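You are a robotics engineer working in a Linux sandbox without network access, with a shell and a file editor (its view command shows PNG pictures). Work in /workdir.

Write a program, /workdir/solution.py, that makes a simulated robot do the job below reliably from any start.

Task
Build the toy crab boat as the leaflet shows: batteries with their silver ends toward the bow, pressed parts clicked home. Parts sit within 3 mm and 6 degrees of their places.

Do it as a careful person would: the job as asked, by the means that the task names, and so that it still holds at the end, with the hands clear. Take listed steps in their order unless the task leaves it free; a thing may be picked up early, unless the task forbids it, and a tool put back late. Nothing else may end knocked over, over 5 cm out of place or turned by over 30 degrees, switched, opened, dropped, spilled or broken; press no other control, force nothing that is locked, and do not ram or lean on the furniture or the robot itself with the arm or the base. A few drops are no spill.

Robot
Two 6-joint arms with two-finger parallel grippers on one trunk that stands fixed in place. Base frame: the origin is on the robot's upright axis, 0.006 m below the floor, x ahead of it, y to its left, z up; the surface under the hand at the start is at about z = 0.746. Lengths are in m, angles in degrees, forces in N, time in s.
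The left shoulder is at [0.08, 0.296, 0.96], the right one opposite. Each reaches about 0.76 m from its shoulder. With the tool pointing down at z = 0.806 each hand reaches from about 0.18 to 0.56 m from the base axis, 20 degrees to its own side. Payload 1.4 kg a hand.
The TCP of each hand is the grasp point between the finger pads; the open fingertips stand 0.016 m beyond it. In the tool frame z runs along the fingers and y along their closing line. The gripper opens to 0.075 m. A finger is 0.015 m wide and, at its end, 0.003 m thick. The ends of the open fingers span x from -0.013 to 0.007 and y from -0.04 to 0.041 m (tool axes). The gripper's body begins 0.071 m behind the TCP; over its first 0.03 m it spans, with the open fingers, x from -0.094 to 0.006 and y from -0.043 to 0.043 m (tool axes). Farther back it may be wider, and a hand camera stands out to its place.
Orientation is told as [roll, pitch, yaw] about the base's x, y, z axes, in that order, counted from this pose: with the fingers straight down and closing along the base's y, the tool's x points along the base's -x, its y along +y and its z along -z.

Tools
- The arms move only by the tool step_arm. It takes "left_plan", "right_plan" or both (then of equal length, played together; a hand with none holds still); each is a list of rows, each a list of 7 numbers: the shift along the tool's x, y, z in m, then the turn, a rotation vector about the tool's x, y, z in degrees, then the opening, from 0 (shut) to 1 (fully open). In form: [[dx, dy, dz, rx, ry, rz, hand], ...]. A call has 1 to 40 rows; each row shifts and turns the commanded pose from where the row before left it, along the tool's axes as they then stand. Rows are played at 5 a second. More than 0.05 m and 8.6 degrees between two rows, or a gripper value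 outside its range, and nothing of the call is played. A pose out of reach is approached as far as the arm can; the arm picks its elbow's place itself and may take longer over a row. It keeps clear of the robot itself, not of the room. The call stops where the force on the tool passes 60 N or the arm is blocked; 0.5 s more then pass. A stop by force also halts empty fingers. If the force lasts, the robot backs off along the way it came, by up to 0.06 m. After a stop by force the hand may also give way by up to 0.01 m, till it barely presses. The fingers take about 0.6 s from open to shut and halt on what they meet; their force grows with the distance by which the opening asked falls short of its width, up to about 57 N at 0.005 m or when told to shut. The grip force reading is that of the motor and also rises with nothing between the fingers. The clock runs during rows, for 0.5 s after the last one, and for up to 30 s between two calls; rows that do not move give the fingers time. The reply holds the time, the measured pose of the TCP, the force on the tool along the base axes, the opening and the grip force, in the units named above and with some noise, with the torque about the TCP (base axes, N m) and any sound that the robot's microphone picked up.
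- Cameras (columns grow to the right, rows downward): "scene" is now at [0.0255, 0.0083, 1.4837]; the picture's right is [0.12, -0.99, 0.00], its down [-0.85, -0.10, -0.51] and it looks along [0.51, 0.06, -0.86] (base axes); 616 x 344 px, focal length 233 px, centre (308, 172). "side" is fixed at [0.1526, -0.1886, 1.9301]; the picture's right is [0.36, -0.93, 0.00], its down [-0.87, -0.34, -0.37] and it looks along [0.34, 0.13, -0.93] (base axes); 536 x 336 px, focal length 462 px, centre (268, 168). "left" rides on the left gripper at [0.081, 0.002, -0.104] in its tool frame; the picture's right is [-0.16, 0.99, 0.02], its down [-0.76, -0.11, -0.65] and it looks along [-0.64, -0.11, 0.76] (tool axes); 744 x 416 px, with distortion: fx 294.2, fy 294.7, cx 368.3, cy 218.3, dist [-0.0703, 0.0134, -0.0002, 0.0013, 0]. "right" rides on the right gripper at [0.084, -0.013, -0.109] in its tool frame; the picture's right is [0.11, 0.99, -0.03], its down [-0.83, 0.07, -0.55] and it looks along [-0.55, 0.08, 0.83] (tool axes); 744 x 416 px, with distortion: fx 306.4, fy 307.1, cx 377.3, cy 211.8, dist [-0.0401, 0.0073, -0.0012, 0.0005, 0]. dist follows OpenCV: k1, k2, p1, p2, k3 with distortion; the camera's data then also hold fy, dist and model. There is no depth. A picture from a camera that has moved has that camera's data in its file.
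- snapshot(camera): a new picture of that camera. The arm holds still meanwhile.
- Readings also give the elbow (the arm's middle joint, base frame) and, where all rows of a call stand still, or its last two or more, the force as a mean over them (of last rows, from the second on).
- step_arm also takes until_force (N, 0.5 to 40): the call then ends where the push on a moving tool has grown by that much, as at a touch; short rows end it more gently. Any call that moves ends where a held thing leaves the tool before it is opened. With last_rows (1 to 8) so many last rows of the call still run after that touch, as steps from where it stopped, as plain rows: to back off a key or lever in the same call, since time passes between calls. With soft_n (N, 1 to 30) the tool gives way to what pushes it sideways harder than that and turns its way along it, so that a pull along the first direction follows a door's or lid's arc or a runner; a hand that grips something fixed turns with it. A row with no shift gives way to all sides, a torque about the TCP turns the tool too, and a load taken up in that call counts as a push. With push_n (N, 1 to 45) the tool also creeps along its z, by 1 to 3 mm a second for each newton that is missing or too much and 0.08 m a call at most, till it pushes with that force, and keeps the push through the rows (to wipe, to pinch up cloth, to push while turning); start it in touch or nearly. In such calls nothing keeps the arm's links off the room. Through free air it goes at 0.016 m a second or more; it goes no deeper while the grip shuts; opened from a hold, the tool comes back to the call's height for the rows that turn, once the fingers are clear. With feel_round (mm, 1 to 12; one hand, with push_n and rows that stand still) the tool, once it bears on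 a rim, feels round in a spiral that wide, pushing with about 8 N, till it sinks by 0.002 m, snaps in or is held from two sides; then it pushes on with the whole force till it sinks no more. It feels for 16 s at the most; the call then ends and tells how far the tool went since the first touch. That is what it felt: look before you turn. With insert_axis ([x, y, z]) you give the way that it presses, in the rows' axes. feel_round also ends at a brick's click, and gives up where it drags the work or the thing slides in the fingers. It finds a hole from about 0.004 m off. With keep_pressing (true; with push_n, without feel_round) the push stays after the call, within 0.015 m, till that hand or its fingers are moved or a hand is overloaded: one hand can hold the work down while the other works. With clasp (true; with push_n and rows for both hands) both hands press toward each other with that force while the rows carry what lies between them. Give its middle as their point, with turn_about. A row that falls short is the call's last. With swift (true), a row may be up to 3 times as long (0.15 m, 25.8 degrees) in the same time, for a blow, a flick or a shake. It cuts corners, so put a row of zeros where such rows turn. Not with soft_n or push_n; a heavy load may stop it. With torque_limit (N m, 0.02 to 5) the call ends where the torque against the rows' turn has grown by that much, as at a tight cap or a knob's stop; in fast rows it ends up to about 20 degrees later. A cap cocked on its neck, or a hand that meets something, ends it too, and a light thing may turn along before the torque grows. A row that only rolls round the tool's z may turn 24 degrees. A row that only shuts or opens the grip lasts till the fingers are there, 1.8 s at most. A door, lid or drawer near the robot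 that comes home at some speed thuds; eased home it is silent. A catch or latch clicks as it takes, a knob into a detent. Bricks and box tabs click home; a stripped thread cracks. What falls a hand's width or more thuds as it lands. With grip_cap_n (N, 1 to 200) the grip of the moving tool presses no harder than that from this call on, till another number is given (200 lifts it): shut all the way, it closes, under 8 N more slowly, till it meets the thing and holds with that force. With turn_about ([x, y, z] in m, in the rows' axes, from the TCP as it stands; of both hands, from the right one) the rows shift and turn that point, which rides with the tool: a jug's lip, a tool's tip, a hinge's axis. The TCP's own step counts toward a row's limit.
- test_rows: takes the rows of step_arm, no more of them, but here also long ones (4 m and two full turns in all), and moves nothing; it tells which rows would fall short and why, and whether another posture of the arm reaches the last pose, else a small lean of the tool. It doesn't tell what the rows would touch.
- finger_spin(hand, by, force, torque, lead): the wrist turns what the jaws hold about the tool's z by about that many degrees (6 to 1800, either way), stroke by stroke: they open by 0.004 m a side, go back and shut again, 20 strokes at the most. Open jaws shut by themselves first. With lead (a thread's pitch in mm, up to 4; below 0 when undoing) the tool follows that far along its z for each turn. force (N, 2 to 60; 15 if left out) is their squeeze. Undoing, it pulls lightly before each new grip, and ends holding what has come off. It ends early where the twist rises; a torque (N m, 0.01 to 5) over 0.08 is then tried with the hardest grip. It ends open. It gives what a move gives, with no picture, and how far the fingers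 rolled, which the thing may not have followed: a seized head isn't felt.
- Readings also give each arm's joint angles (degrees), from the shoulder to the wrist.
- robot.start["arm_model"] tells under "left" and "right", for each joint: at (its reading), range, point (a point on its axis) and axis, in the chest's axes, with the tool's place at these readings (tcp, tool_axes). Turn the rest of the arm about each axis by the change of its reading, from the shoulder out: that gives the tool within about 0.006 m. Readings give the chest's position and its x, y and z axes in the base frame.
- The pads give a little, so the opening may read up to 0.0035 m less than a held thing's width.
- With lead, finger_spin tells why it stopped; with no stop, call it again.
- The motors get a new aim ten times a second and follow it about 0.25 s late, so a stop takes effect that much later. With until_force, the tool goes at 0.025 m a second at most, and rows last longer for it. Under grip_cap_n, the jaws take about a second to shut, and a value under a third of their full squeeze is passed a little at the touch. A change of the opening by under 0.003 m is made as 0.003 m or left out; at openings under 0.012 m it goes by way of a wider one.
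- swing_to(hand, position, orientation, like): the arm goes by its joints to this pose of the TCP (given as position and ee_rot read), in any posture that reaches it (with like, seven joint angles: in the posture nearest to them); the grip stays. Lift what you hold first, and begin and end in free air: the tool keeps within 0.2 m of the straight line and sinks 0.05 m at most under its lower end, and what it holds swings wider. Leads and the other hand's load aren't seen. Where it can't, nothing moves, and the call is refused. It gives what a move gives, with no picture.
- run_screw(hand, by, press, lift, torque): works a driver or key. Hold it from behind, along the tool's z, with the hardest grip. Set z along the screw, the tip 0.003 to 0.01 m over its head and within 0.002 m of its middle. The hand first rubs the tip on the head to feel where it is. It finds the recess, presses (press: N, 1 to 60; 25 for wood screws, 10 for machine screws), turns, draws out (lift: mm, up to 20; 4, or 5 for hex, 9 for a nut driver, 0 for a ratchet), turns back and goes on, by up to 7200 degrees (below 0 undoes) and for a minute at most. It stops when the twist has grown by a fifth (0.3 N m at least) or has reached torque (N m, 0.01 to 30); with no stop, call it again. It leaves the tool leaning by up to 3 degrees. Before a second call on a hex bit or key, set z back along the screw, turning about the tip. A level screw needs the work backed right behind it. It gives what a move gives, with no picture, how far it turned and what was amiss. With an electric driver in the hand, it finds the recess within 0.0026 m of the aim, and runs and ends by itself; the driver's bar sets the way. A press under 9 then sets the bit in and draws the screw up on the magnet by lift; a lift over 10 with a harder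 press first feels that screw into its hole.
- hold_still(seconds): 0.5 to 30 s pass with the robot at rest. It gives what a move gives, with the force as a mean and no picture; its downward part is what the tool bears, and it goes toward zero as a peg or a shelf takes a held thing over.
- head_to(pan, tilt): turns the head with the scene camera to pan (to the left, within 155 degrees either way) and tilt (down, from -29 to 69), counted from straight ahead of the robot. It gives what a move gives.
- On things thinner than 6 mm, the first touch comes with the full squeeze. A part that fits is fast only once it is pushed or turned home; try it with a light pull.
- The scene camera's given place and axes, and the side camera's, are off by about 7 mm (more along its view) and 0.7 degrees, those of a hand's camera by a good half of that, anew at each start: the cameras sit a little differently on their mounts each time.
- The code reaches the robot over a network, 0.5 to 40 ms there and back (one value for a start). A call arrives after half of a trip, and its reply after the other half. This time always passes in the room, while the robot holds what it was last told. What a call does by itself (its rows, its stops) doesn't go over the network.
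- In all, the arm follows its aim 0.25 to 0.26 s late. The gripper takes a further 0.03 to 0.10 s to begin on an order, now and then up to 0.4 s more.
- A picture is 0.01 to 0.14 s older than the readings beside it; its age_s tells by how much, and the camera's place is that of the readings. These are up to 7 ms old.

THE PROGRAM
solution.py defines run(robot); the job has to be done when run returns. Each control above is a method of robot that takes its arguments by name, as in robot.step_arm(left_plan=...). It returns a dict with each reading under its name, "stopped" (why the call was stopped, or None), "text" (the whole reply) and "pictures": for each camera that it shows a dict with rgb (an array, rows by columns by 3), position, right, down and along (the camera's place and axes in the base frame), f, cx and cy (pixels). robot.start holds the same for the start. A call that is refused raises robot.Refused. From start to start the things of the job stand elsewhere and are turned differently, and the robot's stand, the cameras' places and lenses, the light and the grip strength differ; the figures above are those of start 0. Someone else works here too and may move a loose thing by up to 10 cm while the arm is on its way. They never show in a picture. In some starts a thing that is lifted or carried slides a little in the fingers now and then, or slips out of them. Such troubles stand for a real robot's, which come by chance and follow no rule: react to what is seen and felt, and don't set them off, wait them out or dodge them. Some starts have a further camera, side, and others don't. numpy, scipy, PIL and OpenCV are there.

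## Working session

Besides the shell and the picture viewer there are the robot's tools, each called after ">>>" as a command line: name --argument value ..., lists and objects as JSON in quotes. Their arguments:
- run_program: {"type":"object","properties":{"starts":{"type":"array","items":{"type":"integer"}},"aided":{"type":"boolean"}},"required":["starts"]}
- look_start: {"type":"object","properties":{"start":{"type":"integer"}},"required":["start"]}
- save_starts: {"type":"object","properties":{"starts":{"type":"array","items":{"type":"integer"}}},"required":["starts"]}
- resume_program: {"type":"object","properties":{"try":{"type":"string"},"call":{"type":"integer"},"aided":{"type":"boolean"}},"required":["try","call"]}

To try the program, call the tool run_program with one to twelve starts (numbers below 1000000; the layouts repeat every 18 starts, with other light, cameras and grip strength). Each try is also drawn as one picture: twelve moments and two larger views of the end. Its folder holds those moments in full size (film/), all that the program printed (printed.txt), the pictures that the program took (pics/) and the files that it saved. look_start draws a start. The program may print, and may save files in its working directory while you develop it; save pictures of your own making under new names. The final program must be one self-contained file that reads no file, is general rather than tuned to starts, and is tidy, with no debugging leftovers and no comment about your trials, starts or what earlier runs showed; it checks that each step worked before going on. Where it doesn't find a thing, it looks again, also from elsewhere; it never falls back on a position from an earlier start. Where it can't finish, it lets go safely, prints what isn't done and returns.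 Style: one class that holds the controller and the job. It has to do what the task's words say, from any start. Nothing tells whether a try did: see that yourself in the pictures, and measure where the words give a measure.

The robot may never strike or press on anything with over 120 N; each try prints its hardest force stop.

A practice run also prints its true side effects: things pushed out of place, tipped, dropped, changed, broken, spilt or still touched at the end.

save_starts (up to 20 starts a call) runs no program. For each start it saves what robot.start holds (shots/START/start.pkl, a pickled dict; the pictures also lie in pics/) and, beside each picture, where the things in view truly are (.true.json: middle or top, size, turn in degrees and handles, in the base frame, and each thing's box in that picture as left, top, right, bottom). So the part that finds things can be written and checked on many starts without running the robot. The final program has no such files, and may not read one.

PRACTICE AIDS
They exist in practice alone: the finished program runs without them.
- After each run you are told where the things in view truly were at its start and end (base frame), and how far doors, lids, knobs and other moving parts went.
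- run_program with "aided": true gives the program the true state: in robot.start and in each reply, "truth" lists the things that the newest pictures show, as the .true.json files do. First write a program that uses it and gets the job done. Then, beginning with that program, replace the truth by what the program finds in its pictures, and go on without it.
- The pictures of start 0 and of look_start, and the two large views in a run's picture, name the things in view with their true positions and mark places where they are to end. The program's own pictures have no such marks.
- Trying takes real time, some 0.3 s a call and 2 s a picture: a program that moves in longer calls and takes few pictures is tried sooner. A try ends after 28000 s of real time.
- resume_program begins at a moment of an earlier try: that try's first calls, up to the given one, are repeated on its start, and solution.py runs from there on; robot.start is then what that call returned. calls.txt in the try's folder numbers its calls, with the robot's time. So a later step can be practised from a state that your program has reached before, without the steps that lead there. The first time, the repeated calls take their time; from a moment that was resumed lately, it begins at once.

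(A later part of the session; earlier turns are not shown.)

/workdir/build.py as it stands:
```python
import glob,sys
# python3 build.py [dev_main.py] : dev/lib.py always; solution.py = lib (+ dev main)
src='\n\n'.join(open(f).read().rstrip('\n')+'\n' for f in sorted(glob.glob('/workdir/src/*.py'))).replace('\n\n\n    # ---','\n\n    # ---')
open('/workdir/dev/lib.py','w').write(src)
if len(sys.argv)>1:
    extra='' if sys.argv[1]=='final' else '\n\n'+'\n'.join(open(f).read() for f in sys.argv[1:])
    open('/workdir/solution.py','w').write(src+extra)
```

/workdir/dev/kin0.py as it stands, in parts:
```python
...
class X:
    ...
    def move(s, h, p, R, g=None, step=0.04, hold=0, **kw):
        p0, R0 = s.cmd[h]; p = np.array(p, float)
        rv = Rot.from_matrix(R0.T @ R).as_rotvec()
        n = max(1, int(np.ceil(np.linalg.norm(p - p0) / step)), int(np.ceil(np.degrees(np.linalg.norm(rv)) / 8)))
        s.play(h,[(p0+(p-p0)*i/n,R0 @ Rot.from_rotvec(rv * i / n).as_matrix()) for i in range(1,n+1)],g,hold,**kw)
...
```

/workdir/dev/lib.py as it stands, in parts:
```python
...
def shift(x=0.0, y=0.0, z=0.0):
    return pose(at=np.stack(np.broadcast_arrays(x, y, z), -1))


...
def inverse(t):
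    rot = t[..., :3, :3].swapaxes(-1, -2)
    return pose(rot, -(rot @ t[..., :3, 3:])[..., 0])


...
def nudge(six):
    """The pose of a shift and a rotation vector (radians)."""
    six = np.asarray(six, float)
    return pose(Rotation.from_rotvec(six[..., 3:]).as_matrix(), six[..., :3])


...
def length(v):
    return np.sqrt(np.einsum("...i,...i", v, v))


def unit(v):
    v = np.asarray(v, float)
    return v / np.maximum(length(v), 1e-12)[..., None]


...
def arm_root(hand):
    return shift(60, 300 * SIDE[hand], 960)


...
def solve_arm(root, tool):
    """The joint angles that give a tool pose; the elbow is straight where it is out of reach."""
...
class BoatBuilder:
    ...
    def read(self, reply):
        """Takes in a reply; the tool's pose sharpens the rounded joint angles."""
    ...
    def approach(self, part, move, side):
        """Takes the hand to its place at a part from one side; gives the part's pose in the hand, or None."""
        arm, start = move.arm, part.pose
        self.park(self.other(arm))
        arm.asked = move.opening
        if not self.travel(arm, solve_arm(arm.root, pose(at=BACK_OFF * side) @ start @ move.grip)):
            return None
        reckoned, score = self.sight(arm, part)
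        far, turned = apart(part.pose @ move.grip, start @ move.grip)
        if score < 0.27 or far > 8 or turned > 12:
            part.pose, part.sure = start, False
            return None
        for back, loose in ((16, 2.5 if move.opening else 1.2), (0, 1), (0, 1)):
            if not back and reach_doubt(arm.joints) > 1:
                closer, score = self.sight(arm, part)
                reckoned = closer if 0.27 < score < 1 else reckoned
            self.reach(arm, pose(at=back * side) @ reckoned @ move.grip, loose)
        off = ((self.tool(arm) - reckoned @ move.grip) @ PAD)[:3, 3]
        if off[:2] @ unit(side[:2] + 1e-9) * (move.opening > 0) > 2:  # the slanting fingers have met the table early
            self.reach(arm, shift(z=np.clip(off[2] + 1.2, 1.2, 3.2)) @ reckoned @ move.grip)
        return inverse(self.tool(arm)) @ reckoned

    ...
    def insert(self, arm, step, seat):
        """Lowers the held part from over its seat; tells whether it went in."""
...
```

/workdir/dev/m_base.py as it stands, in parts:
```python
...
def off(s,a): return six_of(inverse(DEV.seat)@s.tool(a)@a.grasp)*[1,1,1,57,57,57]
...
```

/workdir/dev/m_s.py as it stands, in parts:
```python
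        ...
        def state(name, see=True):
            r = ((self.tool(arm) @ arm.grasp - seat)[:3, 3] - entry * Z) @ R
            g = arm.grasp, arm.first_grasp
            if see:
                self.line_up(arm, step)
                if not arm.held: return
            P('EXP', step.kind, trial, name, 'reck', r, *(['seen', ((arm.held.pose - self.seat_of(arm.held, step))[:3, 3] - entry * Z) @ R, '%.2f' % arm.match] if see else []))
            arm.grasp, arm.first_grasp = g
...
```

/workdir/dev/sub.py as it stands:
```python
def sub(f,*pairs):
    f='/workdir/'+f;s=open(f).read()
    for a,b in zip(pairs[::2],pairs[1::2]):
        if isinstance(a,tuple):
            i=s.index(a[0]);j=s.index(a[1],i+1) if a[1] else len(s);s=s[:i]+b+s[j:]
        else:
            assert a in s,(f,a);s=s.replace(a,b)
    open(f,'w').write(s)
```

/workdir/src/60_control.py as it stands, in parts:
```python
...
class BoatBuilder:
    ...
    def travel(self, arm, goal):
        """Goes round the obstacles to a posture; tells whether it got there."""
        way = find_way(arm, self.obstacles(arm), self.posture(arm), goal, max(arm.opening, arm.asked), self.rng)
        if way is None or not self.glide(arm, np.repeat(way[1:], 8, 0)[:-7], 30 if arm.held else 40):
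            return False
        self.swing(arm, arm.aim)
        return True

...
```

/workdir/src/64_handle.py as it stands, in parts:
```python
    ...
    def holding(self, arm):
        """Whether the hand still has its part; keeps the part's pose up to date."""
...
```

```bash
cd /workdir && sed -i "/^hook('search',lambda/d" dev/m_base.py && python3 - <<'E'
import sys;sys.path.insert(0,'dev')
from sub import sub
sub('src/64_handle.py','if off[:2] @ unit(side[:2] + 1e-9) * (move.opening > 0) > 2:','if move.opening and off[:2] @ side[:2] > 1.2:')
E
cp -r src /tmp/src_bak8; cat > dev/wrap.py <<'E'
import tokenize,io,glob,ast
W=120
for f in sorted(glob.glob('/workdir/src/*.py')):
    for _ in range(40):
        s=open(f).read();L=s.split('\n');stack=[];cands={}
        toks=list(tokenize.generate_tokens(io.StringIO(s).readline))
        for t,nx in zip(toks,toks[1:]):
            if t.type==tokenize.OP and t.string in '([{': stack.append(t.end[1])
            elif t.type==tokenize.OP and t.string in ')]}': stack.pop()
            r=t.end[0]-1
            if stack and r<len(L) and len(L[r])>W and nx.start[0]==t.end[0] and nx.type not in (tokenize.NL,tokenize.COMMENT) and (t.string==',' or nx.string in('for','if')):
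                if t.end[1]<=W and stack[-1]+len(L[r])-nx.start[1]<=W and not (t.string==',' and L[r][:t.end[1]].rsplit(' in ',1)[-1].count(' for ')):
                    cands.setdefault(r,[]).append((-len(stack),nx.string in('for','if'),t.end[1],nx.start[1],stack[-1]))
        if not cands: break
        r=min(cands);*_,e,b,ind=max(cands[r]);L[r:r+1]=[L[r][:e],' '*ind+L[r][b:]];open(f,'w').write('\n'.join(L))
    for i,l in enumerate(open(f).read().split('\n')):
        if len(l)>W: print(f[13:15],i+1,l)
E
python3 build.py; cp dev/lib.py /tmp/lib_before.py; python3 dev/wrap.py; python3 build.py; python3 -c "
import ast;print(ast.dump(ast.parse(open('/tmp/lib_before.py').read()))==ast.dump(ast.parse(open('/workdir/dev/lib.py').read())))"; diff /tmp/lib_before.py dev/lib.py | grep '^> \{50,\}' | wc -l
```

```text
40 47         nearness[rays], normal[rays], paint[rays], owner[rays] = near[closer], mesh.normals[face] @ rot.T, mesh.paints[face], number
40 115     return (like * off).sum(1) / (total + 1e-9), total / (total + 0.25), like.max(1), local, 100 * (probes[1:] - probes[0]).T
45 269     """A rough pose of a thing, fitted to the edges in the nearest pictures; it leans only if that fits clearly better."""
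60 63         """Goes by the joints through free air; afterwards the arm's aim, which drifts over many rows, is known again."""
60 71         """Gives the motors one aim after the other; tells whether all were played. A stop loses the aims of both arms."""
60 164             cost = length(steps @ effect.T - miss) ** 2 + moving @ (length(effect.T) * noise) ** 2 / 3 + length(steps) ** 2 / 8
62 140         """Fits a part from each guess, which is a doubt, a pose and its spread, and from more while none is good enough.
63 34                 state.faults, state.root, state.mount = fault, arm_root(arm.hand) @ nudge(fault[4]), mount @ nudge(fault[3])
64 262         """Takes the other hand's camera to where it sees the held part go to its goal, and adds that place to the eyes."""
64 310         if not (self.travel(arm, solve_arm(arm.root, shift(z=entry + 25) @ move.goal @ inverse(arm.grasp))) and self.holding(arm)):
64 352         """Turns a part on its peg: the fingers lead it loosely by a flat and then shut on it; tells whether they could."""
64 371         """Sees how a part lies at its seat; it counts as seated unless another pose fits the pictures clearly better."""
66 93         """Makes the best next move with a part: to its seat, to a handier place, or a stroke; tells whether there was one."""
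66 167         """Sees that the parts that swivel have not been turned by the later steps; gives those that it can't set right."""
True
15
```

```bash
cd /workdir && python3 - <<'E'
import sys;sys.path.insert(0,'dev')
from sub import sub
sub('src/40_edges.py','''nearness[rays], normal[rays], paint[rays], owner[rays] = near[closer], mesh.normals[face] @ rot.T, mesh.paints[face], number''','''nearness[rays], normal[rays] = near[closer], mesh.normals[face] @ rot.T
        paint[rays], owner[rays] = mesh.paints[face], number''',
'''    return (like * off).sum(1) / (total + 1e-9), total / (total + 0.25), like.max(1), local, 100 * (probes[1:] - probes[0]).T''','''    gradient = 100 * (probes[1:] - probes[0]).T
    return (like * off).sum(1) / (total + 1e-9), total / (total + 0.25), like.max(1), local, gradient''')
sub('src/45_find.py','''A rough pose of a thing, fitted to the edges in the nearest pictures; it leans only if that fits clearly better.''','''A thing's rough pose, fitted to the edges in the nearest pictures; it leans only if that fits much better.''')
sub('src/60_control.py','''Goes by the joints through free air; afterwards the arm's aim, which drifts over many rows, is known again.''','''Goes by the joints through free air; then the arm's aim, which drifts over many rows, is known again.''',
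'''Gives the motors one aim after the other; tells whether all were played. A stop loses the aims of both arms.''','''Gives the motors one aim after the other; tells whether all were played. A stop loses both arms' aims.''',
'''            cost = length(steps @ effect.T - miss) ** 2 + moving @ (length(effect.T) * noise) ** 2 / 3 + length(steps) ** 2 / 8''','''            scatter = moving @ (length(effect.T) * noise) ** 2
            cost = length(steps @ effect.T - miss) ** 2 + scatter / 3 + length(steps) ** 2 / 8''')
sub('src/62_look.py','''Fits a part from each guess, which is a doubt, a pose and its spread, and from more while none is good enough.''','''Fits a part from each guess (a doubt, a pose and its spread), and from more while none is good enough.''')
sub('src/63_survey.py','''                state.faults, state.root, state.mount = fault, arm_root(arm.hand) @ nudge(fault[4]), mount @ nudge(fault[3])''','''                state.faults, state.mount = fault, mount @ nudge(fault[3])
                state.root = arm_root(arm.hand) @ nudge(fault[4])''')
sub('src/64_handle.py','''Takes the other hand's camera to where it sees the held part go to its goal, and adds that place to the eyes.''','''Takes the other hand's camera to where it sees the held part go to its goal; adds that place to the eyes.''',
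'''        if not (self.travel(arm, solve_arm(arm.root, shift(z=entry + 25) @ move.goal @ inverse(arm.grasp))) and self.holding(arm)):''','''        above = solve_arm(arm.root, shift(z=entry + 25) @ move.goal @ inverse(arm.grasp))
        if not (self.travel(arm, above) and self.holding(arm)):''',
'''Turns a part on its peg: the fingers lead it loosely by a flat and then shut on it; tells whether they could.''','''Turns a part on its peg: the fingers lead it loosely by a flat, then shut on it; tells whether they did.''',
'''Sees how a part lies at its seat; it counts as seated unless another pose fits the pictures clearly better.''','''Sees how a part lies at its seat; it counts as seated unless another pose fits clearly better.''')
sub('src/66_job.py','''Makes the best next move with a part: to its seat, to a handier place, or a stroke; tells whether there was one.''','''Takes a part to its seat or to a handier place, or rakes it nearer; tells whether there was such a move.''',
'''Sees that the parts that swivel have not been turned by the later steps; gives those that it can't set right.''','''Sees that later steps have not turned the parts that swivel; gives those that it can't set right.''')
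E
python3 dev/wrap.py; python3 build.py dev/m_base.py dev/m_q.py
```

```text
(no output)
```

>>> run_program --starts '[47,67,89]' --aided true

```text
start 47: the program ran to its end; ended at 2523 s after 1248 calls; force stops 0; side effects: none; picture: runs/054_start47/film.png
truly, at the start (base frame, m): ballast bar middle [0.447, -0.079, 0.752], turned -120.0 degrees; toy creel middle [0.606, -0.711, 0.757], turned 161.0 degrees; toy creel middle [0.615, 0.183, 0.757], turned -12.0 degrees; fish hatch middle [0.404, 0.028, 0.754], turned -40.0 degrees; winch drum middle [0.771, 0.062, 0.755], turned 23.0 degrees; wheelhouse middle [0.456, 0.211, 0.765], turned 102.0 degrees; smoke stack middle [0.222, -0.521, 0.761], turned -68.0 degrees; boat mast middle [0.669, -0.059, 0.808], turned -75.0 degrees; life ring middle [0.257, -0.668, 0.749], turned -117.0 degrees; boat rudder middle [0.52, 0.082, 0.765], turned 83.0 degrees; battery middle [0.462, -0.019, 0.751], turned 160.0 degrees; battery middle [0.735, -0.127, 0.751], turned -103.0 degrees; boat motor middle [0.346, 0.098, 0.753], turned -168.0 degrees; boat deck middle [0.296, -0.298, 0.756], turned -108.0 degrees; cabin roof middle [0.528, -0.432, 0.756], turned 110.0 degrees; red side light middle [0.26, -0.524, 0.751], turned 85.0 degrees
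truly, at the end (base frame, m): ballast bar middle [0.431, -0.365, 0.777], turned -105.0 degrees; toy creel middle [0.469, -0.224, 0.827], turned -105.0 degrees; toy creel middle [0.479, -0.187, 0.827], turned 75.0 degrees; fish hatch middle [0.459, -0.262, 0.826], turned 75.0 degrees; winch drum middle [0.448, -0.3, 0.83], turned -104.0 degrees; wheelhouse middle [0.434, -0.354, 0.835], turned -104.0 degrees; smoke stack middle [0.438, -0.34, 0.876], turned 73.0 degrees; boat mast middle [0.423, -0.398, 0.878], turned -104.0 degrees; life ring middle [0.416, -0.425, 0.82], turned 68.0 degrees; boat rudder middle [0.495, -0.124, 0.786], turned -103.0 degrees; battery middle [0.462, -0.251, 0.78], turned -105.0 degrees; battery middle [0.447, -0.306, 0.78], turned -104.0 degrees; boat motor middle [0.477, -0.194, 0.778], turned -105.0 degrees; boat deck middle [0.446, -0.312, 0.823], turned -105.0 degrees; cabin roof middle [0.434, -0.354, 0.86], turned -104.0 degrees; red side light middle [0.446, -0.377, 0.869], turned 53.0 degrees

start 67: the program ran to its end; ended at 2355 s after 1288 calls; force stops 0; side effects: none; picture: runs/054_start67/film.png
truly, at the start (base frame, m): ballast bar middle [0.427, 0.179, 0.742], turned -19.0 degrees; toy creel middle [0.613, 0.238, 0.747], turned -147.0 degrees; toy creel middle [0.372, 0.303, 0.747], turned -166.0 degrees; fish hatch middle [0.442, 0.117, 0.744], turned 175.0 degrees; winch drum middle [0.335, 0.106, 0.745], turned -71.0 degrees; wheelhouse middle [0.494, -0.487, 0.755], turned -116.0 degrees; smoke stack middle [0.56, -0.391, 0.751], turned 159.0 degrees; boat mast middle [0.478, 0.413, 0.798], turned -39.0 degrees; life ring middle [0.717, -0.449, 0.739], turned 173.0 degrees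; boat rudder middle [0.546, 0.111, 0.755], turned 62.0 degrees; battery middle [0.671, 0.028, 0.741], turned -14.0 degrees; battery middle [0.659, 0.177, 0.741], turned -150.0 degrees; boat motor middle [0.559, 0.4, 0.743], turned -114.0 degrees; boat deck middle [0.372, -0.145, 0.746], turned -86.0 degrees; cabin roof middle [0.688, -0.318, 0.746], turned 50.0 degrees; red side light middle [0.29, -0.244, 0.741], turned 154.0 degrees
truly, at the end (base frame, m): ballast bar middle [0.551, -0.208, 0.767], turned -83.0 degrees; toy creel middle [0.527, -0.024, 0.818], turned 97.0 degrees; toy creel middle [0.532, -0.062, 0.818], turned 97.0 degrees; fish hatch middle [0.537, -0.101, 0.816], turned 98.0 degrees; winch drum middle [0.542, -0.141, 0.821], turned -83.0 degrees; wheelhouse middle [0.549, -0.197, 0.826], turned -83.0 degrees; smoke stack middle [0.547, -0.181, 0.868], turned 173.0 degrees; boat mast middle [0.555, -0.242, 0.869], turned -85.0 degrees; life ring middle [0.558, -0.271, 0.811], turned -39.0 degrees; boat rudder middle [0.519, 0.041, 0.776], turned -84.0 degrees; battery middle [0.543, -0.147, 0.77], turned -82.0 degrees; battery middle [0.536, -0.09, 0.77], turned -83.0 degrees; boat motor middle [0.528, -0.031, 0.768], turned -82.0 degrees; boat deck middle [0.544, -0.153, 0.813], turned -83.0 degrees; cabin roof middle [0.549, -0.197, 0.851], turned -83.0 degrees; red side light middle [0.568, -0.214, 0.86], turned 82.0 degrees

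start 89: the program ran to its end; ended at 2219 s after 1227 calls; force stops 0; side effects: none; picture: runs/054_start89/film.png
truly, at the start (base frame, m): ballast bar middle [0.344, 0.305, 0.744], turned 72.0 degrees; toy creel middle [0.386, 0.221, 0.749], turned 130.0 degrees; toy creel middle [0.532, 0.28, 0.749], turned -47.0 degrees; fish hatch middle [0.504, 0.205, 0.746], turned -144.0 degrees; winch drum middle [0.694, 0.152, 0.747], turned 177.0 degrees; wheelhouse middle [0.678, -0.246, 0.758], turned 76.0 degrees; smoke stack middle [0.309, -0.137, 0.754], turned -141.0 degrees; boat mast middle [0.523, 0.248, 0.743], turned 78.0 degrees; life ring middle [0.528, -0.266, 0.741], turned -119.0 degrees; boat rudder middle [0.586, 0.307, 0.741], turned 75.0 degrees; battery middle [0.46, 0.398, 0.743], turned 62.0 degrees; battery middle [0.683, 0.037, 0.743], turned 113.0 degrees; boat motor middle [0.424, 0.313, 0.745], turned -66.0 degrees; boat deck middle [0.409, -0.083, 0.748], turned -92.0 degrees; cabin roof middle [0.46, -0.402, 0.748], turned -118.0 degrees; red side light middle [0.403, -0.316, 0.743], turned 42.0 degrees
truly, at the end (base frame, m): ballast bar middle [0.564, -0.14, 0.771], turned -90.0 degrees; toy creel middle [0.565, 0.02, 0.826], turned -91.0 degrees; toy creel middle [0.566, 0.062, 0.826], turned -90.0 degrees; fish hatch middle [0.565, -0.023, 0.824], turned -90.0 degrees; winch drum middle [0.564, -0.066, 0.829], turned 90.0 degrees; wheelhouse middle [0.564, -0.127, 0.835], turned -90.0 degrees; smoke stack middle [0.564, -0.111, 0.88], turned 133.0 degrees; boat mast middle [0.564, -0.177, 0.882], turned 92.0 degrees; life ring middle [0.563, -0.208, 0.818], turned 104.0 degrees; boat rudder middle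 [0.565, 0.133, 0.781], turned -88.0 degrees; battery middle [0.565, -0.011, 0.774], turned -90.0 degrees; boat deck middle [0.565, -0.079, 0.821], turned -90.0 degrees; cabin roof middle [0.564, -0.127, 0.862], turned -90.0 degrees; red side light middle [0.583, -0.148, 0.871], turned 71.0 degrees; green side light middle [0.545, -0.148, 0.871], turned 43.0 degrees
```

```bash
cd /workdir && dev/sm 054 2>&1 | head -150
```

```text
## 054_start47
 70:explored True 0.949 ['drum']
70 ballast: <70R c11 w22> 91:slid True 43 [0.2 0.3] in m[-0.1 0.3 0.5 0.1 0.5 0.6] 
99 motor: <99R c14 w22> 119:slid True 3 [4.3 0.4] in PF[18] m[0.4 0.4 1 -0.3 0.1 -0.3] 142:tamp !snap PT[25] ok 
156 battery: <156R c13 w13> 174:slid True 43 [1.6 0.7] in !snap PT[7] ok 
199 battery: 199:RAKE battery right c-10 [-69 12.] [723.9 -138.4 6.4] up[0 0  202:noappr s14 locT <208R c24 w14> 229:slid True 42 [0.7 2.1] s14 locT <242R c13 w13> 267:slid True 43 [2.9 1] 272:slid True 42 [0.3 0.5] in !snap PT[12] ok 
287 rudder: <287L c8 w3> <309R c10 w3> 326:slid True 2 [5.2 3.3] in m[0.2 -0.1 0 -0.1 -0.9 2.2] 
350 gather: s14 s50 s140 s120 s120 s120 s14 s120 s14 s120 s14 locT 437:RAKE drum left c-9 [-35 61.] [763.5 48.1 9.7] up[-0 -0 1.] h s14 s50 s14 locT 
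468 deck: <468R c9 w44> 487:boat [3.2 2.4 -0] in !snap PT[18] 516:boat [0 0 0.] ok 
516 creel: <516R c22 w36> in ok 
559 creel: <559L c10 w36> <581R c10 w36> r2 in ok 
624 drum: 624:RAKE drum left c-11 [-12 69.] [774.5 59.2 9.9] up[-0 -0 1.]  s14 s50 s14 locT 659:RAKE drum left c-10 [-61 35.] [777.1 61.4 9.6] up[0.2 0 1] h 662:noappr s14 locT 669:RAKE drum left c-8 [-45 54.] [776.9 62 9.4] up[0.2 -0 1] hd3 s14 locT <692L c12 w21> 714:slid True 42 [1.5 1.9] s14 locT <728R c11 w17> 744:slid True 42 [1.3 0.5] r17 x PF[3] in m[0.1 0.5 0.4 0.1 0.1 0.6] 
795 hatch: <795R c10 w11> 817:slid True 44 [0.8 2.3] in m[0 -0 0.8 -0.1 -0.2 -0.2] 
833 ring: <833R c13 w33> in m[0.3 0.8 0.3 -0.1 0 -0.2] 
881 mast: <881R c14 w6> r16 x r8 in m[-0.1 0.2 0.4 -0.1 -0.2 1.5] 
957 wheelhouse: <957L c7 w48> <976R c9 w48> in m[-0.5 -0.5 -0.3 -1.2 0.4 0.4] 
1013 roof: <1013R c11 w11> in !snap PT[12] ok 
1055 red light: <1055R c27 w12> cT[-0.1 0.2 7] in PF[18] cT[0.1 -0 3.9] !right hand out of reach, approached as PF[24] m[0 0.5 1.9 0.5 0.4 -0.2] 1114:tamp 1117:noappr m[0.5 0.7 1.9 0 0.5 -0.2] 1121:tamp !snap PT[10] ok 
1134 green light: <1134R c28 w12> cF[0.7 -2.2 8.7] x cT[-0.8 0.4 7.2] in !snap PT[18] ok 
1198 stack: <1198R c9 w20> in m[0.6 -0.3 0.7 0.3 0.5 0.4] 
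 m[0.7 -0.1 0.1 0.3 -1.7 1.5]
1240 rudder: 
 m[0.1 0.6 0.5 0.3 -0.2 1]
1246 mast: 
 1246:LEFT 0 end 1246 2513 2754
## 054_start67
 70:explored True 0.960 []
70 ballast: <70R c15 w51> 107:slid True 24 [4.2 9.3] 120:boat [-1.7 -2.5 0.1] 120:slid True 2 [5.3 4.9] 120:NOFIT s14 locT <140R c11 w23> in m[-0.5 0.3 0.3 0.1 0.5 0] 
176 motor: <176L c12 w23> <196R c19 w23> 214:slid True 43 [1 1.5] !snap r2 in ok 
235 battery: <235L c26 w46> <271R c14 w13> 290:slid True 43 [1.6 0.6] in !snap PT[12] ok 
308 battery: <308L c29 w13> 333:slid True 39 [4.9 8.1] <339R c14 w13> 360:slid True 43 [0.6 1] in !snap PT[12] ok 
381 rudder: <381L c13 w13> <406L c10 w3> in m[0.6 0.3 -0.5 0.3 -1 -1.9] 
435 gather: <435R c9 w33> s14 locT 
466 deck: <466R c10 w45> in !snap PT[18] 516:boat [0 0 0.] ok 
516 creel: <516L c17 w37> r3 in ok 
565 creel: <565L c14 w37> r16 in ok 
623 drum: <623R c12 w17> 641:slid True 43 [2.2 2.3] r23 x r19 PF[3] in m[-0.2 0.1 0.2 -0.2 0.1 -0.3] 
720 hatch: <720R c13 w11> 747:slid True 44 [1.7 0.8] in m[0.3 -0.1 0.4 -0.2 -0.1 0.8] 
765 ring: <765R c14 w34> in m[-0.1 0.6 -0.2 -0.3 -0.1 -0.4] 
812 mast: <812L c9 w7> 827:slid True 46 [1.3 0.8] <833R c11 w7> 855:slid True 46 [2.2 0.4] in m[0 -0.3 0.5 0 0.1 -2.5] 
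876 wheelhouse: <876R c11 w48> 881:noappr nopick s14 s50 locT <896R c9 w54> <915R c17 w3> r5 in m[-0 -0.3 -0.1 0.1 0 -0.1] 
948 roof: <948R c15 w11> <978R c11 w11> 995:slid True 47 [0.4 0.2] in !snap PT[18] ok 
1019 red light: <1019R c26 w12> cT[0.3 0.5 7.5] in PF[18] cT[0.2 0.4 2.1] PF[42] m[0.2 0 1.8 0.3 0.7 0] 1081:tamp !snap PT[10] ok 
1099 green light: <1099R c24 w17> 1122:slid True 40 [7.1 14.9] s14 locT <1136L c15 w12> <1154R c27 w12> 1183:NOWATCH cT[0.4 -0.7 6.5] in !snap PT[18] ok 
1208 stack: <1208R c9 w21> 1224:slid True 3 [4 1.] PF[3] in m[-0.2 -0.2 0.8 -0.5 0.1 0.1] 
 m[1 -0.2 -0.1 -0.1 -2 -4]
1258 rudder: 1258:swivel m[1.3 -0.1 -0.1 -0.2 -1.9 -1] 
 m[0 -0.4 0.2 0 0.2 -2.3]
1286 mast: 
 1286:LEFT 0 end 1286 2345 2473
## 054_start89
 70:explored True 1.037 []
70 ballast: <70L c9 w56> <90R c13 w56> 107:slid True 44 [2.5 0.3] r19 x in m[-0.2 0.2 0.5 -0.3 0.4 0.1] 
161 motor: <161L c18 w31> in !snap PT[7] ok 
202 battery: 202:RAKE battery left c3 [-12 69.] [677 21.9 7.2] up[0 -0 1.] hd s14 locT <224L c9 w14> 245:slid True 43 [14.5 2.3] locT <257L c15 w14> <275R c18 w14> in !snap PT[18] ok 
315 battery: <315L c24 w14> in !snap PT[12] ok 
351 rudder: <351L c16 w25> <379L c27 w44> !(left hand): the held thing left the t 404:LOST nopick s14 locT <413L c29 w44> <438L c13 w4> in m[0.7 0.3 -0.4 -0.2 -1 1.8] 
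482 gather: <482L c20 w54> <509R c15 w3> 
529 deck: <529R c11 w51> in !snap PT[12] ok 
570 creel: <570L c8 w40> <589L c18 w40> r24 x r26 x in ok 
731 creel: <731L c22 w40> r2 in 766:boat [1.9 -2.5 0] ok 
766 drum: <766R c12 w18> 783:boat [-2.3 2.9 0] 783:slid True 43 [3.9 1.1] in m[-0.3 -0.5 0.1 -0.4 0.1 0.6] 
826 hatch: <826L c14 w12> 853:slid True 44 [2.1 1.6] in m[0.4 0.1 0.6 0.1 -0.1 0.2] 
872 ring: <872R c15 w36> in m[0.5 -0.5 -0.3 0 0.2 -0.3] 
915 mast: <915L c27 w7> 938:slid True 46 [1.3 11.8] <944R c11 w7> in m[-0.1 0.3 0.5 -0 -0.1 1.9] 
984 wheelhouse: <984R c7 w52> <1006R c12 w3> in m[-0.3 -0.3 -0.5 -0 0.5 -0] 
1042 roof: <1042R c11 w12> in !snap PT[18] ok 
1089 red light: <1089R c25 w13> cT[-0 0.1 7.9] in !snap PT[18] ok 
1128 green light: <1128R c29 w13> cT[-0.1 -0.1 8.2] in !snap PT[18] ok 
1177 stack: <1177R c10 w22> in m[-0.2 0.3 0.7 0.4 0.1 -0.2] 
 m[-0.8 -0.4 0.1 -0.3 -0.8 2.6]
1217 rudder: 
 m[-0 0.6 0.4 0.1 -0.3 2.3]
1225 mast: 
 1225:LEFT 0 end 1225 2209 2344
```

```bash
cd /workdir && ls src dev && wc -l src/* && cat build.py
```

```text
dev:
__pycache__
base0.py
base_b.py
bench.py
ck.py
data.py
design.py
det.py
det2.py
drift.py
dry.py
errfit.py
feas.py
fits.pkl
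fm.py
fv.py
init9.py
initall.py
ins
kin0.py
l1
leaf.py
leaflet.png
lg
lib.py
lint.py
lv.py
m_base.py
m_ext.py
m_fric.py
m_q.py
m_r.py
m_s.py
m_t.py
m_touch.py
meas.py
mont.py
near.py
ortho.py
paints.py
pl
plot.py
pnp.py
poses9.pkl
pq
prof.py
refit.py
resume
selfc.py
sf2.py
sfm.py
shapefit.py
show9.py
showdet.py
sm
sub.py
t1.py
t10.py
t11.py
t12.py
t13.py
t14.py
t15.py
t16.py
t17.py
t18.py
t19.py
t2.py
t20.py
t21.py
t22.py
t23.py
t24.py
t25.py
t26.py
t27.py
t28.py
t29.py
t3.py
t30.py
t31.py
t32.py
t4.py
t40.py
t41.py
t42.py
t43.py
t44.py
t45.py
t46.py
t47.py
t48.py
t49.py
t5.py
t50.py
t51.py
t52.py
t53.py
t6.py
t7.py
t8.py
t9.py
tab.py
tm
v.png
v2.png
vis.py
wrap.py
zoom.py

src:
00_head.py
10_arm.py
20_camera.py
30_mesh.py
35_shapes.py
37_robot.py
40_edges.py
45_find.py
50_plan.py
60_control.py
62_look.py
63_survey.py
64_handle.py
66_job.py
   104 src/00_head.py
   111 src/10_arm.py
   174 src/20_camera.py
   135 src/30_mesh.py
   212 src/35_shapes.py
    29 src/37_robot.py
   187 src/40_edges.py
   317 src/45_find.py
   548 src/50_plan.py
   174 src/60_control.py
   152 src/62_look.py
   110 src/63_survey.py
   391 src/64_handle.py
   209 src/66_job.py
  2853 total
import glob,sys
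# python3 build.py [dev_main.py] : dev/lib.py always; solution.py = lib (+ dev main)
src='\n\n'.join(open(f).read().rstrip('\n')+'\n' for f in sorted(glob.glob('/workdir/src/*.py'))).replace('\n\n\n    # ---','\n\n    # ---')
open('/workdir/dev/lib.py','w').write(src)
if len(sys.argv)>1:
    extra='' if sys.argv[1]=='final' else '\n\n'+'\n'.join(open(f).read() for f in sys.argv[1:])
    open('/workdir/solution.py','w').write(src+extra)
```

```bash
cd /workdir && cat src/00_head.py src/10_arm.py src/20_camera.py
```

```text
"""Builds the toy crab boat as its leaflet shows.

Lengths are in millimetres and angles in degrees, except where the robot is spoken to.
A pose is a 4 x 4 matrix; most helpers also take stacks of poses.
"""
import itertools
import re
from types import SimpleNamespace as Record

import cv2
import numpy as np
from scipy import ndimage, sparse
from scipy.linalg import block_diag
from scipy.sparse.csgraph import connected_components
from scipy.spatial import ConvexHull, cKDTree
from scipy.spatial.transform import Rotation

X, Y, Z = np.eye(3)
AS_IT_IS = np.eye(4)[None]


# ---------------------------------------------------------------- poses

def pose(rot=np.eye(3), at=(0, 0, 0)):
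    rot, at = np.asarray(rot, float), np.asarray(at, float)
    out = np.zeros(np.broadcast_shapes(rot.shape[:-2], at.shape[:-1]) + (4, 4))
    out[..., :3, :3], out[..., :3, 3], out[..., 3, 3] = rot, at, 1
    return out


def shift(x=0.0, y=0.0, z=0.0):
    return pose(at=np.stack(np.broadcast_arrays(x, y, z), -1))


def skew(v):
    out = np.zeros(np.shape(v)[:-1] + (3, 3))
    out[..., 0, 1], out[..., 0, 2], out[..., 1, 2] = -v[..., 2], v[..., 1], -v[..., 0]
    return out - out.swapaxes(-1, -2)


def turn(axis, degrees):
    k, a = skew(np.asarray(axis, float)), np.radians(np.asarray(degrees, float))[..., None, None]
    return pose(np.eye(3) + np.sin(a) * k + (1 - np.cos(a)) * (k @ k))


def inverse(t):
    rot = t[..., :3, :3].swapaxes(-1, -2)
    return pose(rot, -(rot @ t[..., :3, 3:])[..., 0])


def carry(t, points):
    """Points (n x 3, or a single one) as each of the poses places them."""
    points = np.asarray(points, float)
    if points.ndim == 1:
        return t[..., :3, :3] @ points + t[..., :3, 3]
    return points @ t[..., :3, :3].swapaxes(-1, -2) + t[..., None, :3, 3]


def nudge(six):
    """The pose of a shift and a rotation vector (radians)."""
    six = np.asarray(six, float)
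    return pose(Rotation.from_rotvec(six[..., 3:]).as_matrix(), six[..., :3])


def six_of(t):
    """The inverse of nudge."""
    spin = Rotation.from_matrix(t[..., :3, :3].reshape(-1, 3, 3)).as_rotvec()
    return np.concatenate([t[..., :3, 3], spin.reshape(t.shape[:-2] + (3,))], -1)


def length(v):
    return np.sqrt(np.einsum("...i,...i", v, v))


def unit(v):
    v = np.asarray(v, float)
    return v / np.maximum(length(v), 1e-12)[..., None]


def dot(a, b):
    return np.einsum("...i,...i", a, b)


def angle(a, b):
    return np.degrees(np.arccos(np.clip(dot(unit(a), unit(b)), -1, 1)))


def apart(a, b):
    """Distance and angle between poses."""
    trace = np.einsum("...ij,...ij", a[..., :3, :3], b[..., :3, :3])
    return length(a[..., :3, 3] - b[..., :3, 3]), np.degrees(np.arccos(np.clip((trace - 1) / 2, -1, 1)))


def heading(v):
    return np.degrees(np.arctan2(v[..., 1], v[..., 0]))


def among(thing, group):
    return any(thing is one for one in group)


def pairs(a, b):
    """Every product of a pose of the first stack with one of the second."""
    return (np.reshape(a, (-1, 1, 4, 4)) @ np.reshape(b, (1, -1, 4, 4))).reshape(-1, 4, 4)
# ---------------------------------------------------------------- the arms

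SIDE = {"left": 1, "right": -1}
JOINT_AXES = np.array([Z, Y, Y, Y, X, Z])
JOINT_ZEROS = (0, 0, -90, -90, 0, 0)
LINKS = ((0, 0, 0), (20, 0, 0), (0, 0, 264), (245, 0, 60), (0, 0, -74), (0, 0, 0))
TOOL = pose(np.diag([-1.0, 1.0, -1.0]), (-44, 0, -166.3))
JOINT_LOW = np.array([-110, -60, 26, -86, -84, -116])
JOINT_HIGH = np.array([110, 115, 168, 86, 84, 116])
STIFFNESS = np.radians([80, 80, 80, 10, 10, 10])  # N m for a degree
MOST_LEAD = (240, 39)  # an arm that falls more millimetres or degrees short of its aim is stopped as blocked
FRICTION = np.array([[.37, .47, .34, .64, .62, .58], [0, .098, .13, .5, .8, 0], [0, -.02, -.03, 0, -.3, 0]])


def arm_root(hand):
    return shift(60, 300 * SIDE[hand], 960)


def mirrored(hand, joints):
    """A posture of the left arm, for either arm."""
    s = SIDE[hand]
    return np.asarray(joints, float) * [s, 1, 1, 1, s, s]


def arm_frames(root, joints):
    """Poses of the six joints and, last, of the tool."""
    joints = np.asarray(joints, float)
    frame, frames = root, []
    for j in range(6):
        step = turn(JOINT_AXES[j], joints[..., j] + JOINT_ZEROS[j])
        step[..., :3, 3] = LINKS[j]
        frame = frame @ step
        frames.append(frame)
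    return np.stack(frames + [frame @ TOOL], -3)


def tool_pose(root, joints):
    return arm_frames(root, joints)[..., 6, :, :]


def joint_lines(frames):
    """A point on each joint's axis, and the axis."""
    return frames[..., :6, :3, 3], (frames[..., :6, :3, :3] @ JOINT_AXES[:, :, None])[..., 0]


def jacobian(frames, point):
    """Shift of a point and turn (radians) for a degree of each joint."""
    at, axes = joint_lines(frames)
    return np.radians(np.concatenate([np.cross(axes, point[..., None, :] - at), axes], -1)).swapaxes(-1, -2)


def gravity_torque(frames):
    """What the arm's own weight asks of each joint, in N m."""
    at, axes = joint_lines(frames)
    middles = [(at[..., j, :] + at[..., j + 1, :]) / 2 for j in (1, 2, 3, 4)]
    middles.append(carry(frames[..., 5, :, :], (0, 0, -70)))
    torque = np.zeros(at.shape[:-1])
    for link, (mass, middle) in enumerate(zip((1.4, 1.0, 0.45, 0.4, 0.6), middles), 1):
        torque += dot(np.cross(middle[..., None, :] - at, -0.0098 * mass * Z), axes) * (np.arange(6) <= link)
    return torque


def friction_lead(joints, way):
    """How far the motors' aim has to be ahead of joints that are to slide this way (1, 0 or -1 for each)."""
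    torque = gravity_torque(arm_frames(np.eye(4), joints))
    return way * (FRICTION[0] + FRICTION[1] * abs(torque)) + FRICTION[2] * torque


def solve_arm(root, tool):
    """The joint angles that give a tool pose; the elbow is straight where it is out of reach."""
    tool = inverse(root) @ tool
    x, z = tool[..., :3, 0], tool[..., :3, 2]
    wrist = tool[..., :3, 3] - 166.3 * z - 44 * x
    yaw = np.arctan2(wrist[..., 1], wrist[..., 0])
    c, s = np.cos(yaw), np.sin(yaw)
    pitch = np.arctan2(-z[..., 0] * c - z[..., 1] * s, -z[..., 2])
    roll = np.arcsin(np.clip(z[..., 1] * c - z[..., 0] * s, -1, 1))
    out = length(wrist[..., :2]) + 74 * np.sin(pitch) - 20
    up = wrist[..., 2] + 74 * np.cos(pitch)
    upper, fore = 264, np.hypot(245, 60)
    bend = np.arccos(np.clip((out ** 2 + up ** 2 - upper ** 2 - fore ** 2) / (2 * upper * fore), -1, 1))
    shoulder = np.arctan2(out, up) - np.arctan2(fore * np.sin(bend), upper + fore * np.cos(bend))
    elbow = bend + np.arctan2(60, 245)
    ahead = np.stack([np.cos(pitch) * c, np.cos(pitch) * s, -np.sin(pitch)], -1)
    spin = np.arctan2(dot(x, np.cross(z, ahead)), -dot(x, ahead))
    return np.degrees(np.stack([yaw, shoulder, elbow, pitch - shoulder - elbow + np.pi, roll, spin], -1))


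def joint_room(joints):
    """How far the tightest joint is from its limit."""
    return np.minimum(joints - JOINT_LOW, JOINT_HIGH - joints).min(-1)


def reach_doubt(joints):
    """How unsure the readings are of the reach of a nearly straight arm."""
    return 0.35 * np.maximum(47 - joints[..., 2], 0)


def elbow_jitter(joints):
    """How far off the elbow's motor is aimed, as the robot meets each new aim to half a millimetre only."""
    return 0.11 / np.sin(np.radians(max(joints[2] - 13.8, 10)) / 2)


def in_steps(postures, far, turned):
    """The way from the first posture through the others, in steps that shift and turn the tool by at most so much."""
    way = []
    for one, two in zip(postures, postures[1:]):
        tools = tool_pose(np.eye(4), np.linspace(one, two, 9))
        shifts, turns = apart(tools[:-1], tools[1:])
        way.append(np.linspace(one, two, int(8 * max(shifts.max() / far, turns.max() / turned)) + 2)[1:])
    return np.vstack(way)
# ---------------------------------------------------------------- cameras

def camera_pose(picture):
    u, _, v = np.linalg.svd(np.stack([picture["right"], picture["down"], picture["along"]], 1))
    return pose(u @ v, 1000 * np.array(picture["position"]))


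def new_view(picture):
    """A picture with its lens and the pose that the robot gives for it."""
    return Record(rgb=np.ascontiguousarray(picture["rgb"], np.uint8), pose=camera_pose(picture),
                  focal=np.array([picture["f"], picture.get("fy", picture["f"])], float),
                  centre=np.array([picture["cx"], picture["cy"]], float) - 0.5,
                  dist=np.array(picture.get("dist", np.zeros(5)), float))


def to_pixels(view, local):
    """Where points, given in the camera's axes, show in its picture."""
    flat = np.clip(local[..., :2] / np.maximum(local[..., 2:], 1e-3), -3, 3)
    x, y = flat[..., 0], flat[..., 1]
    k1, k2, p1, p2, _ = view.dist
    r2 = x * x + y * y
    near = np.minimum(r2, 3.0)
    grow = 1 + near * (k1 + k2 * near)
    return np.stack([x * grow + 2 * p1 * x * y + p2 * (r2 + 2 * x * x),
                     y * grow + 2 * p2 * x * y + p1 * (r2 + 2 * y * y)], -1) * view.focal + view.centre


def to_rays(view, pixels):
    """Directions of pixels in the camera's axes, at a depth of one."""
    lens = np.array([[view.focal[0], 0, view.centre[0]], [0, view.focal[1], view.centre[1]], [0, 0, 1]])
    flat = cv2.undistortPointsIter(np.array(pixels, float).reshape(-1, 1, 2), lens, view.dist, None, None,
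                                   (cv2.TERM_CRITERIA_COUNT, 12, 0)).reshape(-1, 2)
    return np.c_[flat, np.ones(len(flat))]


def in_picture(view, pixels, border=2):
    rows, columns = view.rgb.shape[:2]
    return ((pixels >= border) & (pixels <= (columns - 1 - border, rows - 1 - border))).all(-1)


def sample(image, pixels):
    """The image's values between its pixels."""
    flat = np.reshape(pixels, (-1, 2))
    block = np.zeros((len(flat) // 256 + 1, 256, 2), np.float32)
    block.reshape(-1, 2)[:len(flat)] = flat
    out = cv2.remap(image, block, None, cv2.INTER_LINEAR, borderMode=cv2.BORDER_REPLICATE)
    return out.reshape((-1,) + image.shape[2:])[:len(flat)].reshape(pixels.shape[:-1] + image.shape[2:])


# ---------------------------------------------------------------- calibration

# The faults of an arm's readings, six numbers a row: the joints' offsets, their sag for each N m,
# their play, the camera's misplacement on its bracket, and the arm's on the trunk.
FAULT_MEAN = np.array([[0, 0, 0, 0, 0, 0], [0, .05, .03, .42, .95, .3], [-.18, -.07, -.045, -.08, -.045, -.08],
                       [0, 0, 0, 0, 0, 0], [0, 0, 0, 0, 0, 0]])
FAULT_SPREAD = np.array([[1.2, 1.2, .8, .8, 2.2, 2], [.01, .025, .04, .12, .3, .1], [.04, .03, .03, .03, .03, .03],
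                         [2.5, 2.5, 5, .008, .008, .008], [1.5, 1.5, 1.5, .002, .002, .002]])
WRIST_PLAY = np.array([0, 0, 0, .07, .11, 0])


def lean_of(joints, aim):
    """To which side, from -1 to 1, the motors pull on their joints."""
    return np.tanh((aim - joints) / 0.3)


def true_joints(joints, lean, faults):
    """Where the links stand when the motors read joints and lag their aim to the side given by lean."""
    torque = gravity_torque(arm_frames(np.eye(4), joints))
    return joints + faults[0] + faults[1] * torque + faults[2] * lean + WRIST_PLAY * np.tanh(torque / .03)


def finger_mask(views):
    """Leaves out what is dark in nearly all pictures of one hand's camera."""
    dark = np.percentile([view.rgb.max(2) for view in views], 80, axis=0) < 110
    return 1 - cv2.dilate(dark.astype(np.uint8), np.ones((13, 13)))


def find_marks(view, mask):
    """Distinct spots of a picture: their rays and descriptors."""
    sift = cv2.SIFT_create(1200, contrastThreshold=0.02, enable_precise_upscale=True)
    spots, words = sift.detectAndCompute(view.rgb, mask)
    if len(spots) < 20:
        return np.zeros((0, 3)), np.zeros((0, 128), np.float32)
    return to_rays(view, [spot.pt for spot in spots]), np.sqrt(words / words.sum(1, keepdims=True))


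def match_marks(one, two, turned):
    """Indices of the marks that two pictures share; turned is about the rotation between the cameras."""
    if not (len(one[0]) and len(two[0])):
        return []
    like = one[1] @ two[1].T
    rows, best = np.arange(len(like)), like.argmax(1)
    first = like[rows, best]
    mutual = first >= like.max(0)[best]
    like[rows, best] = 0
    rows = rows[mutual & (1 - first < 0.55 * (1 - like.max(1)))]
    if len(rows) < 15:
        return []
    essential, good = cv2.findEssentialMat(one[0][rows, :2], two[0][best[rows], :2], np.eye(3),
                                           cv2.USAC_FAST, 0.999, 1 / 300)
    if good is None or good.sum() < 14:
        return []
    if min(apart(pose(rot), turned)[1] for rot in cv2.decomposeEssentialMat(essential[:3])[:2]) > 16:
        return []
    rows = rows[good.ravel() > 0]
    return zip(rows, best[rows])


def track_marks(views, marks):
    """Marks seen in three pictures or more: for each sighting the picture, the mark's number and the ray."""
    first = np.cumsum([0] + [len(rays) for rays, _ in marks])
    links = np.array([(first[i] + a, first[j] + b) for i, j in itertools.combinations(range(len(views)), 2)
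                      for a, b in match_marks(marks[i], marks[j], inverse(views[j].pose) @ views[i].pose)])
    graph = sparse.coo_matrix((np.ones(len(links)), links.reshape(-1, 2).T), (first[-1], first[-1]))
    track = connected_components(graph, directed=False)[1]
    picture = np.repeat(np.arange(len(views)), np.diff(first))
    sightings = np.bincount(track)
    pictures = np.bincount(np.unique(np.c_[track, picture], axis=0)[:, 0])
    keep = ((sightings >= 3) & (sightings == pictures))[track]
    return picture[keep], np.unique(track[keep], return_inverse=True)[1], np.vstack([m[0] for m in marks])[keep]


def triangulate(cameras, track, rays):
    way, origin = unit((cameras[:, :3, :3] @ rays[..., None])[..., 0]), cameras[:, :3, 3]
    across = np.eye(3) * (1 + 1e-5) - way[:, :, None] * way[:, None]
    normal, known = np.zeros((track.max() + 1, 3, 3)), np.zeros((track.max() + 1, 3, 1))
    np.add.at(normal, track, across)
    np.add.at(known, track, across @ (origin + 1000 * way)[..., None])
    points = np.linalg.solve(normal, known)[..., 0]
    behind = dot(points[track] - origin, way) < 40
    points[track[behind]] = (origin + 1500 * way)[behind]
    return points


def bundle_adjust(sightings, predict):
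    """Both arms' faults, from marks seen in many pictures; predict(faults) gives the cameras' poses.

    Also gives the pose of each picture and the marks' places."""
    picture, track, rays = sightings
    mean, spread = np.tile(FAULT_MEAN.ravel(), 2), np.tile(FAULT_SPREAD.ravel(), 2)
    faults, cameras, blocks = mean.copy(), predict(mean), np.arange(len(rays) + 1)
    count, marks = len(cameras), track.max() + 1
    slack = np.tile(np.repeat([0.3, 0.0011], 3), count)
    for step, blur in enumerate([30] * 5 + [10] * 5 + [3] * 5 + [1] * 5 + [.5] * 6):
        if step % 5 == 0:
            points = triangulate(cameras[picture], track, rays) if blur > .5 else points
            back = inverse(predict(faults))
            effect = np.array([six_of(back @ predict(faults + d)).ravel() * 1e4 for d in 1e-4 * np.eye(len(mean))]).T
        back = inverse(cameras)[picture]
        local = carry(back, points[track][:, None])[:, 0]
        depth = np.maximum(local[:, 2:], 20)
        miss = 300 * (local[:, :2] / depth - rays[:, :2])
        weight = (local[:, 2] > 20) / np.hypot(blur, length(miss))
        lens = np.concatenate([np.eye(2) / depth[..., None], -(local[:, :2] / depth ** 2)[..., None]], 2)
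        lens *= 300 * weight[:, None, None]
        by_point = lens @ back[:, :3, :3]
        a = sparse.bsr_matrix((np.concatenate([-lens, lens @ skew(local)], 2), picture, blocks),
                              shape=(2 * len(rays), 6 * count))
        b = sparse.bsr_matrix((by_point, track, blocks), shape=(2 * len(rays), 3 * marks))
        own = np.tile(np.eye(3) * (3e-6 if blur < 3 else 3e-7), (marks, 1, 1))
        np.add.at(own, track, by_point.swapaxes(1, 2) @ by_point)
        own = sparse.bsr_matrix((np.linalg.inv(own), np.arange(marks), np.arange(marks + 1)))
        error, mixed = (miss * weight[:, None]).ravel(), a.T @ b
        astray = six_of(inverse(predict(faults)) @ cameras).ravel() / slack
        trust = np.repeat(1 / np.sqrt(1 + length(astray.reshape(-1, 6)) ** 2 / 50), 6)
        tie = np.hstack([np.eye(6 * count), -effect]) * (trust / slack)[:, None]
        normal = tie.T @ tie + np.diag(np.r_[np.zeros(6 * count), spread ** -2])
        slope = tie.T @ (astray * trust) + np.r_[a.T @ error - mixed @ (own @ (b.T @ error)),
                                                 (faults - mean) / spread ** 2]
        normal[:6 * count, :6 * count] += (a.T @ a - mixed @ own @ mixed.T).toarray()
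        change = -np.linalg.solve(normal, slope)
        points = points - (own @ (b.T @ error + mixed.T @ change[:6 * count])).reshape(-1, 3)
        cameras, faults = cameras @ nudge(change[:6 * count].reshape(-1, 6)), faults + change[6 * count:]
    return faults.reshape(2, -1, 6), cameras, points[np.bincount(track, length(miss) < 1) >= 3]
```

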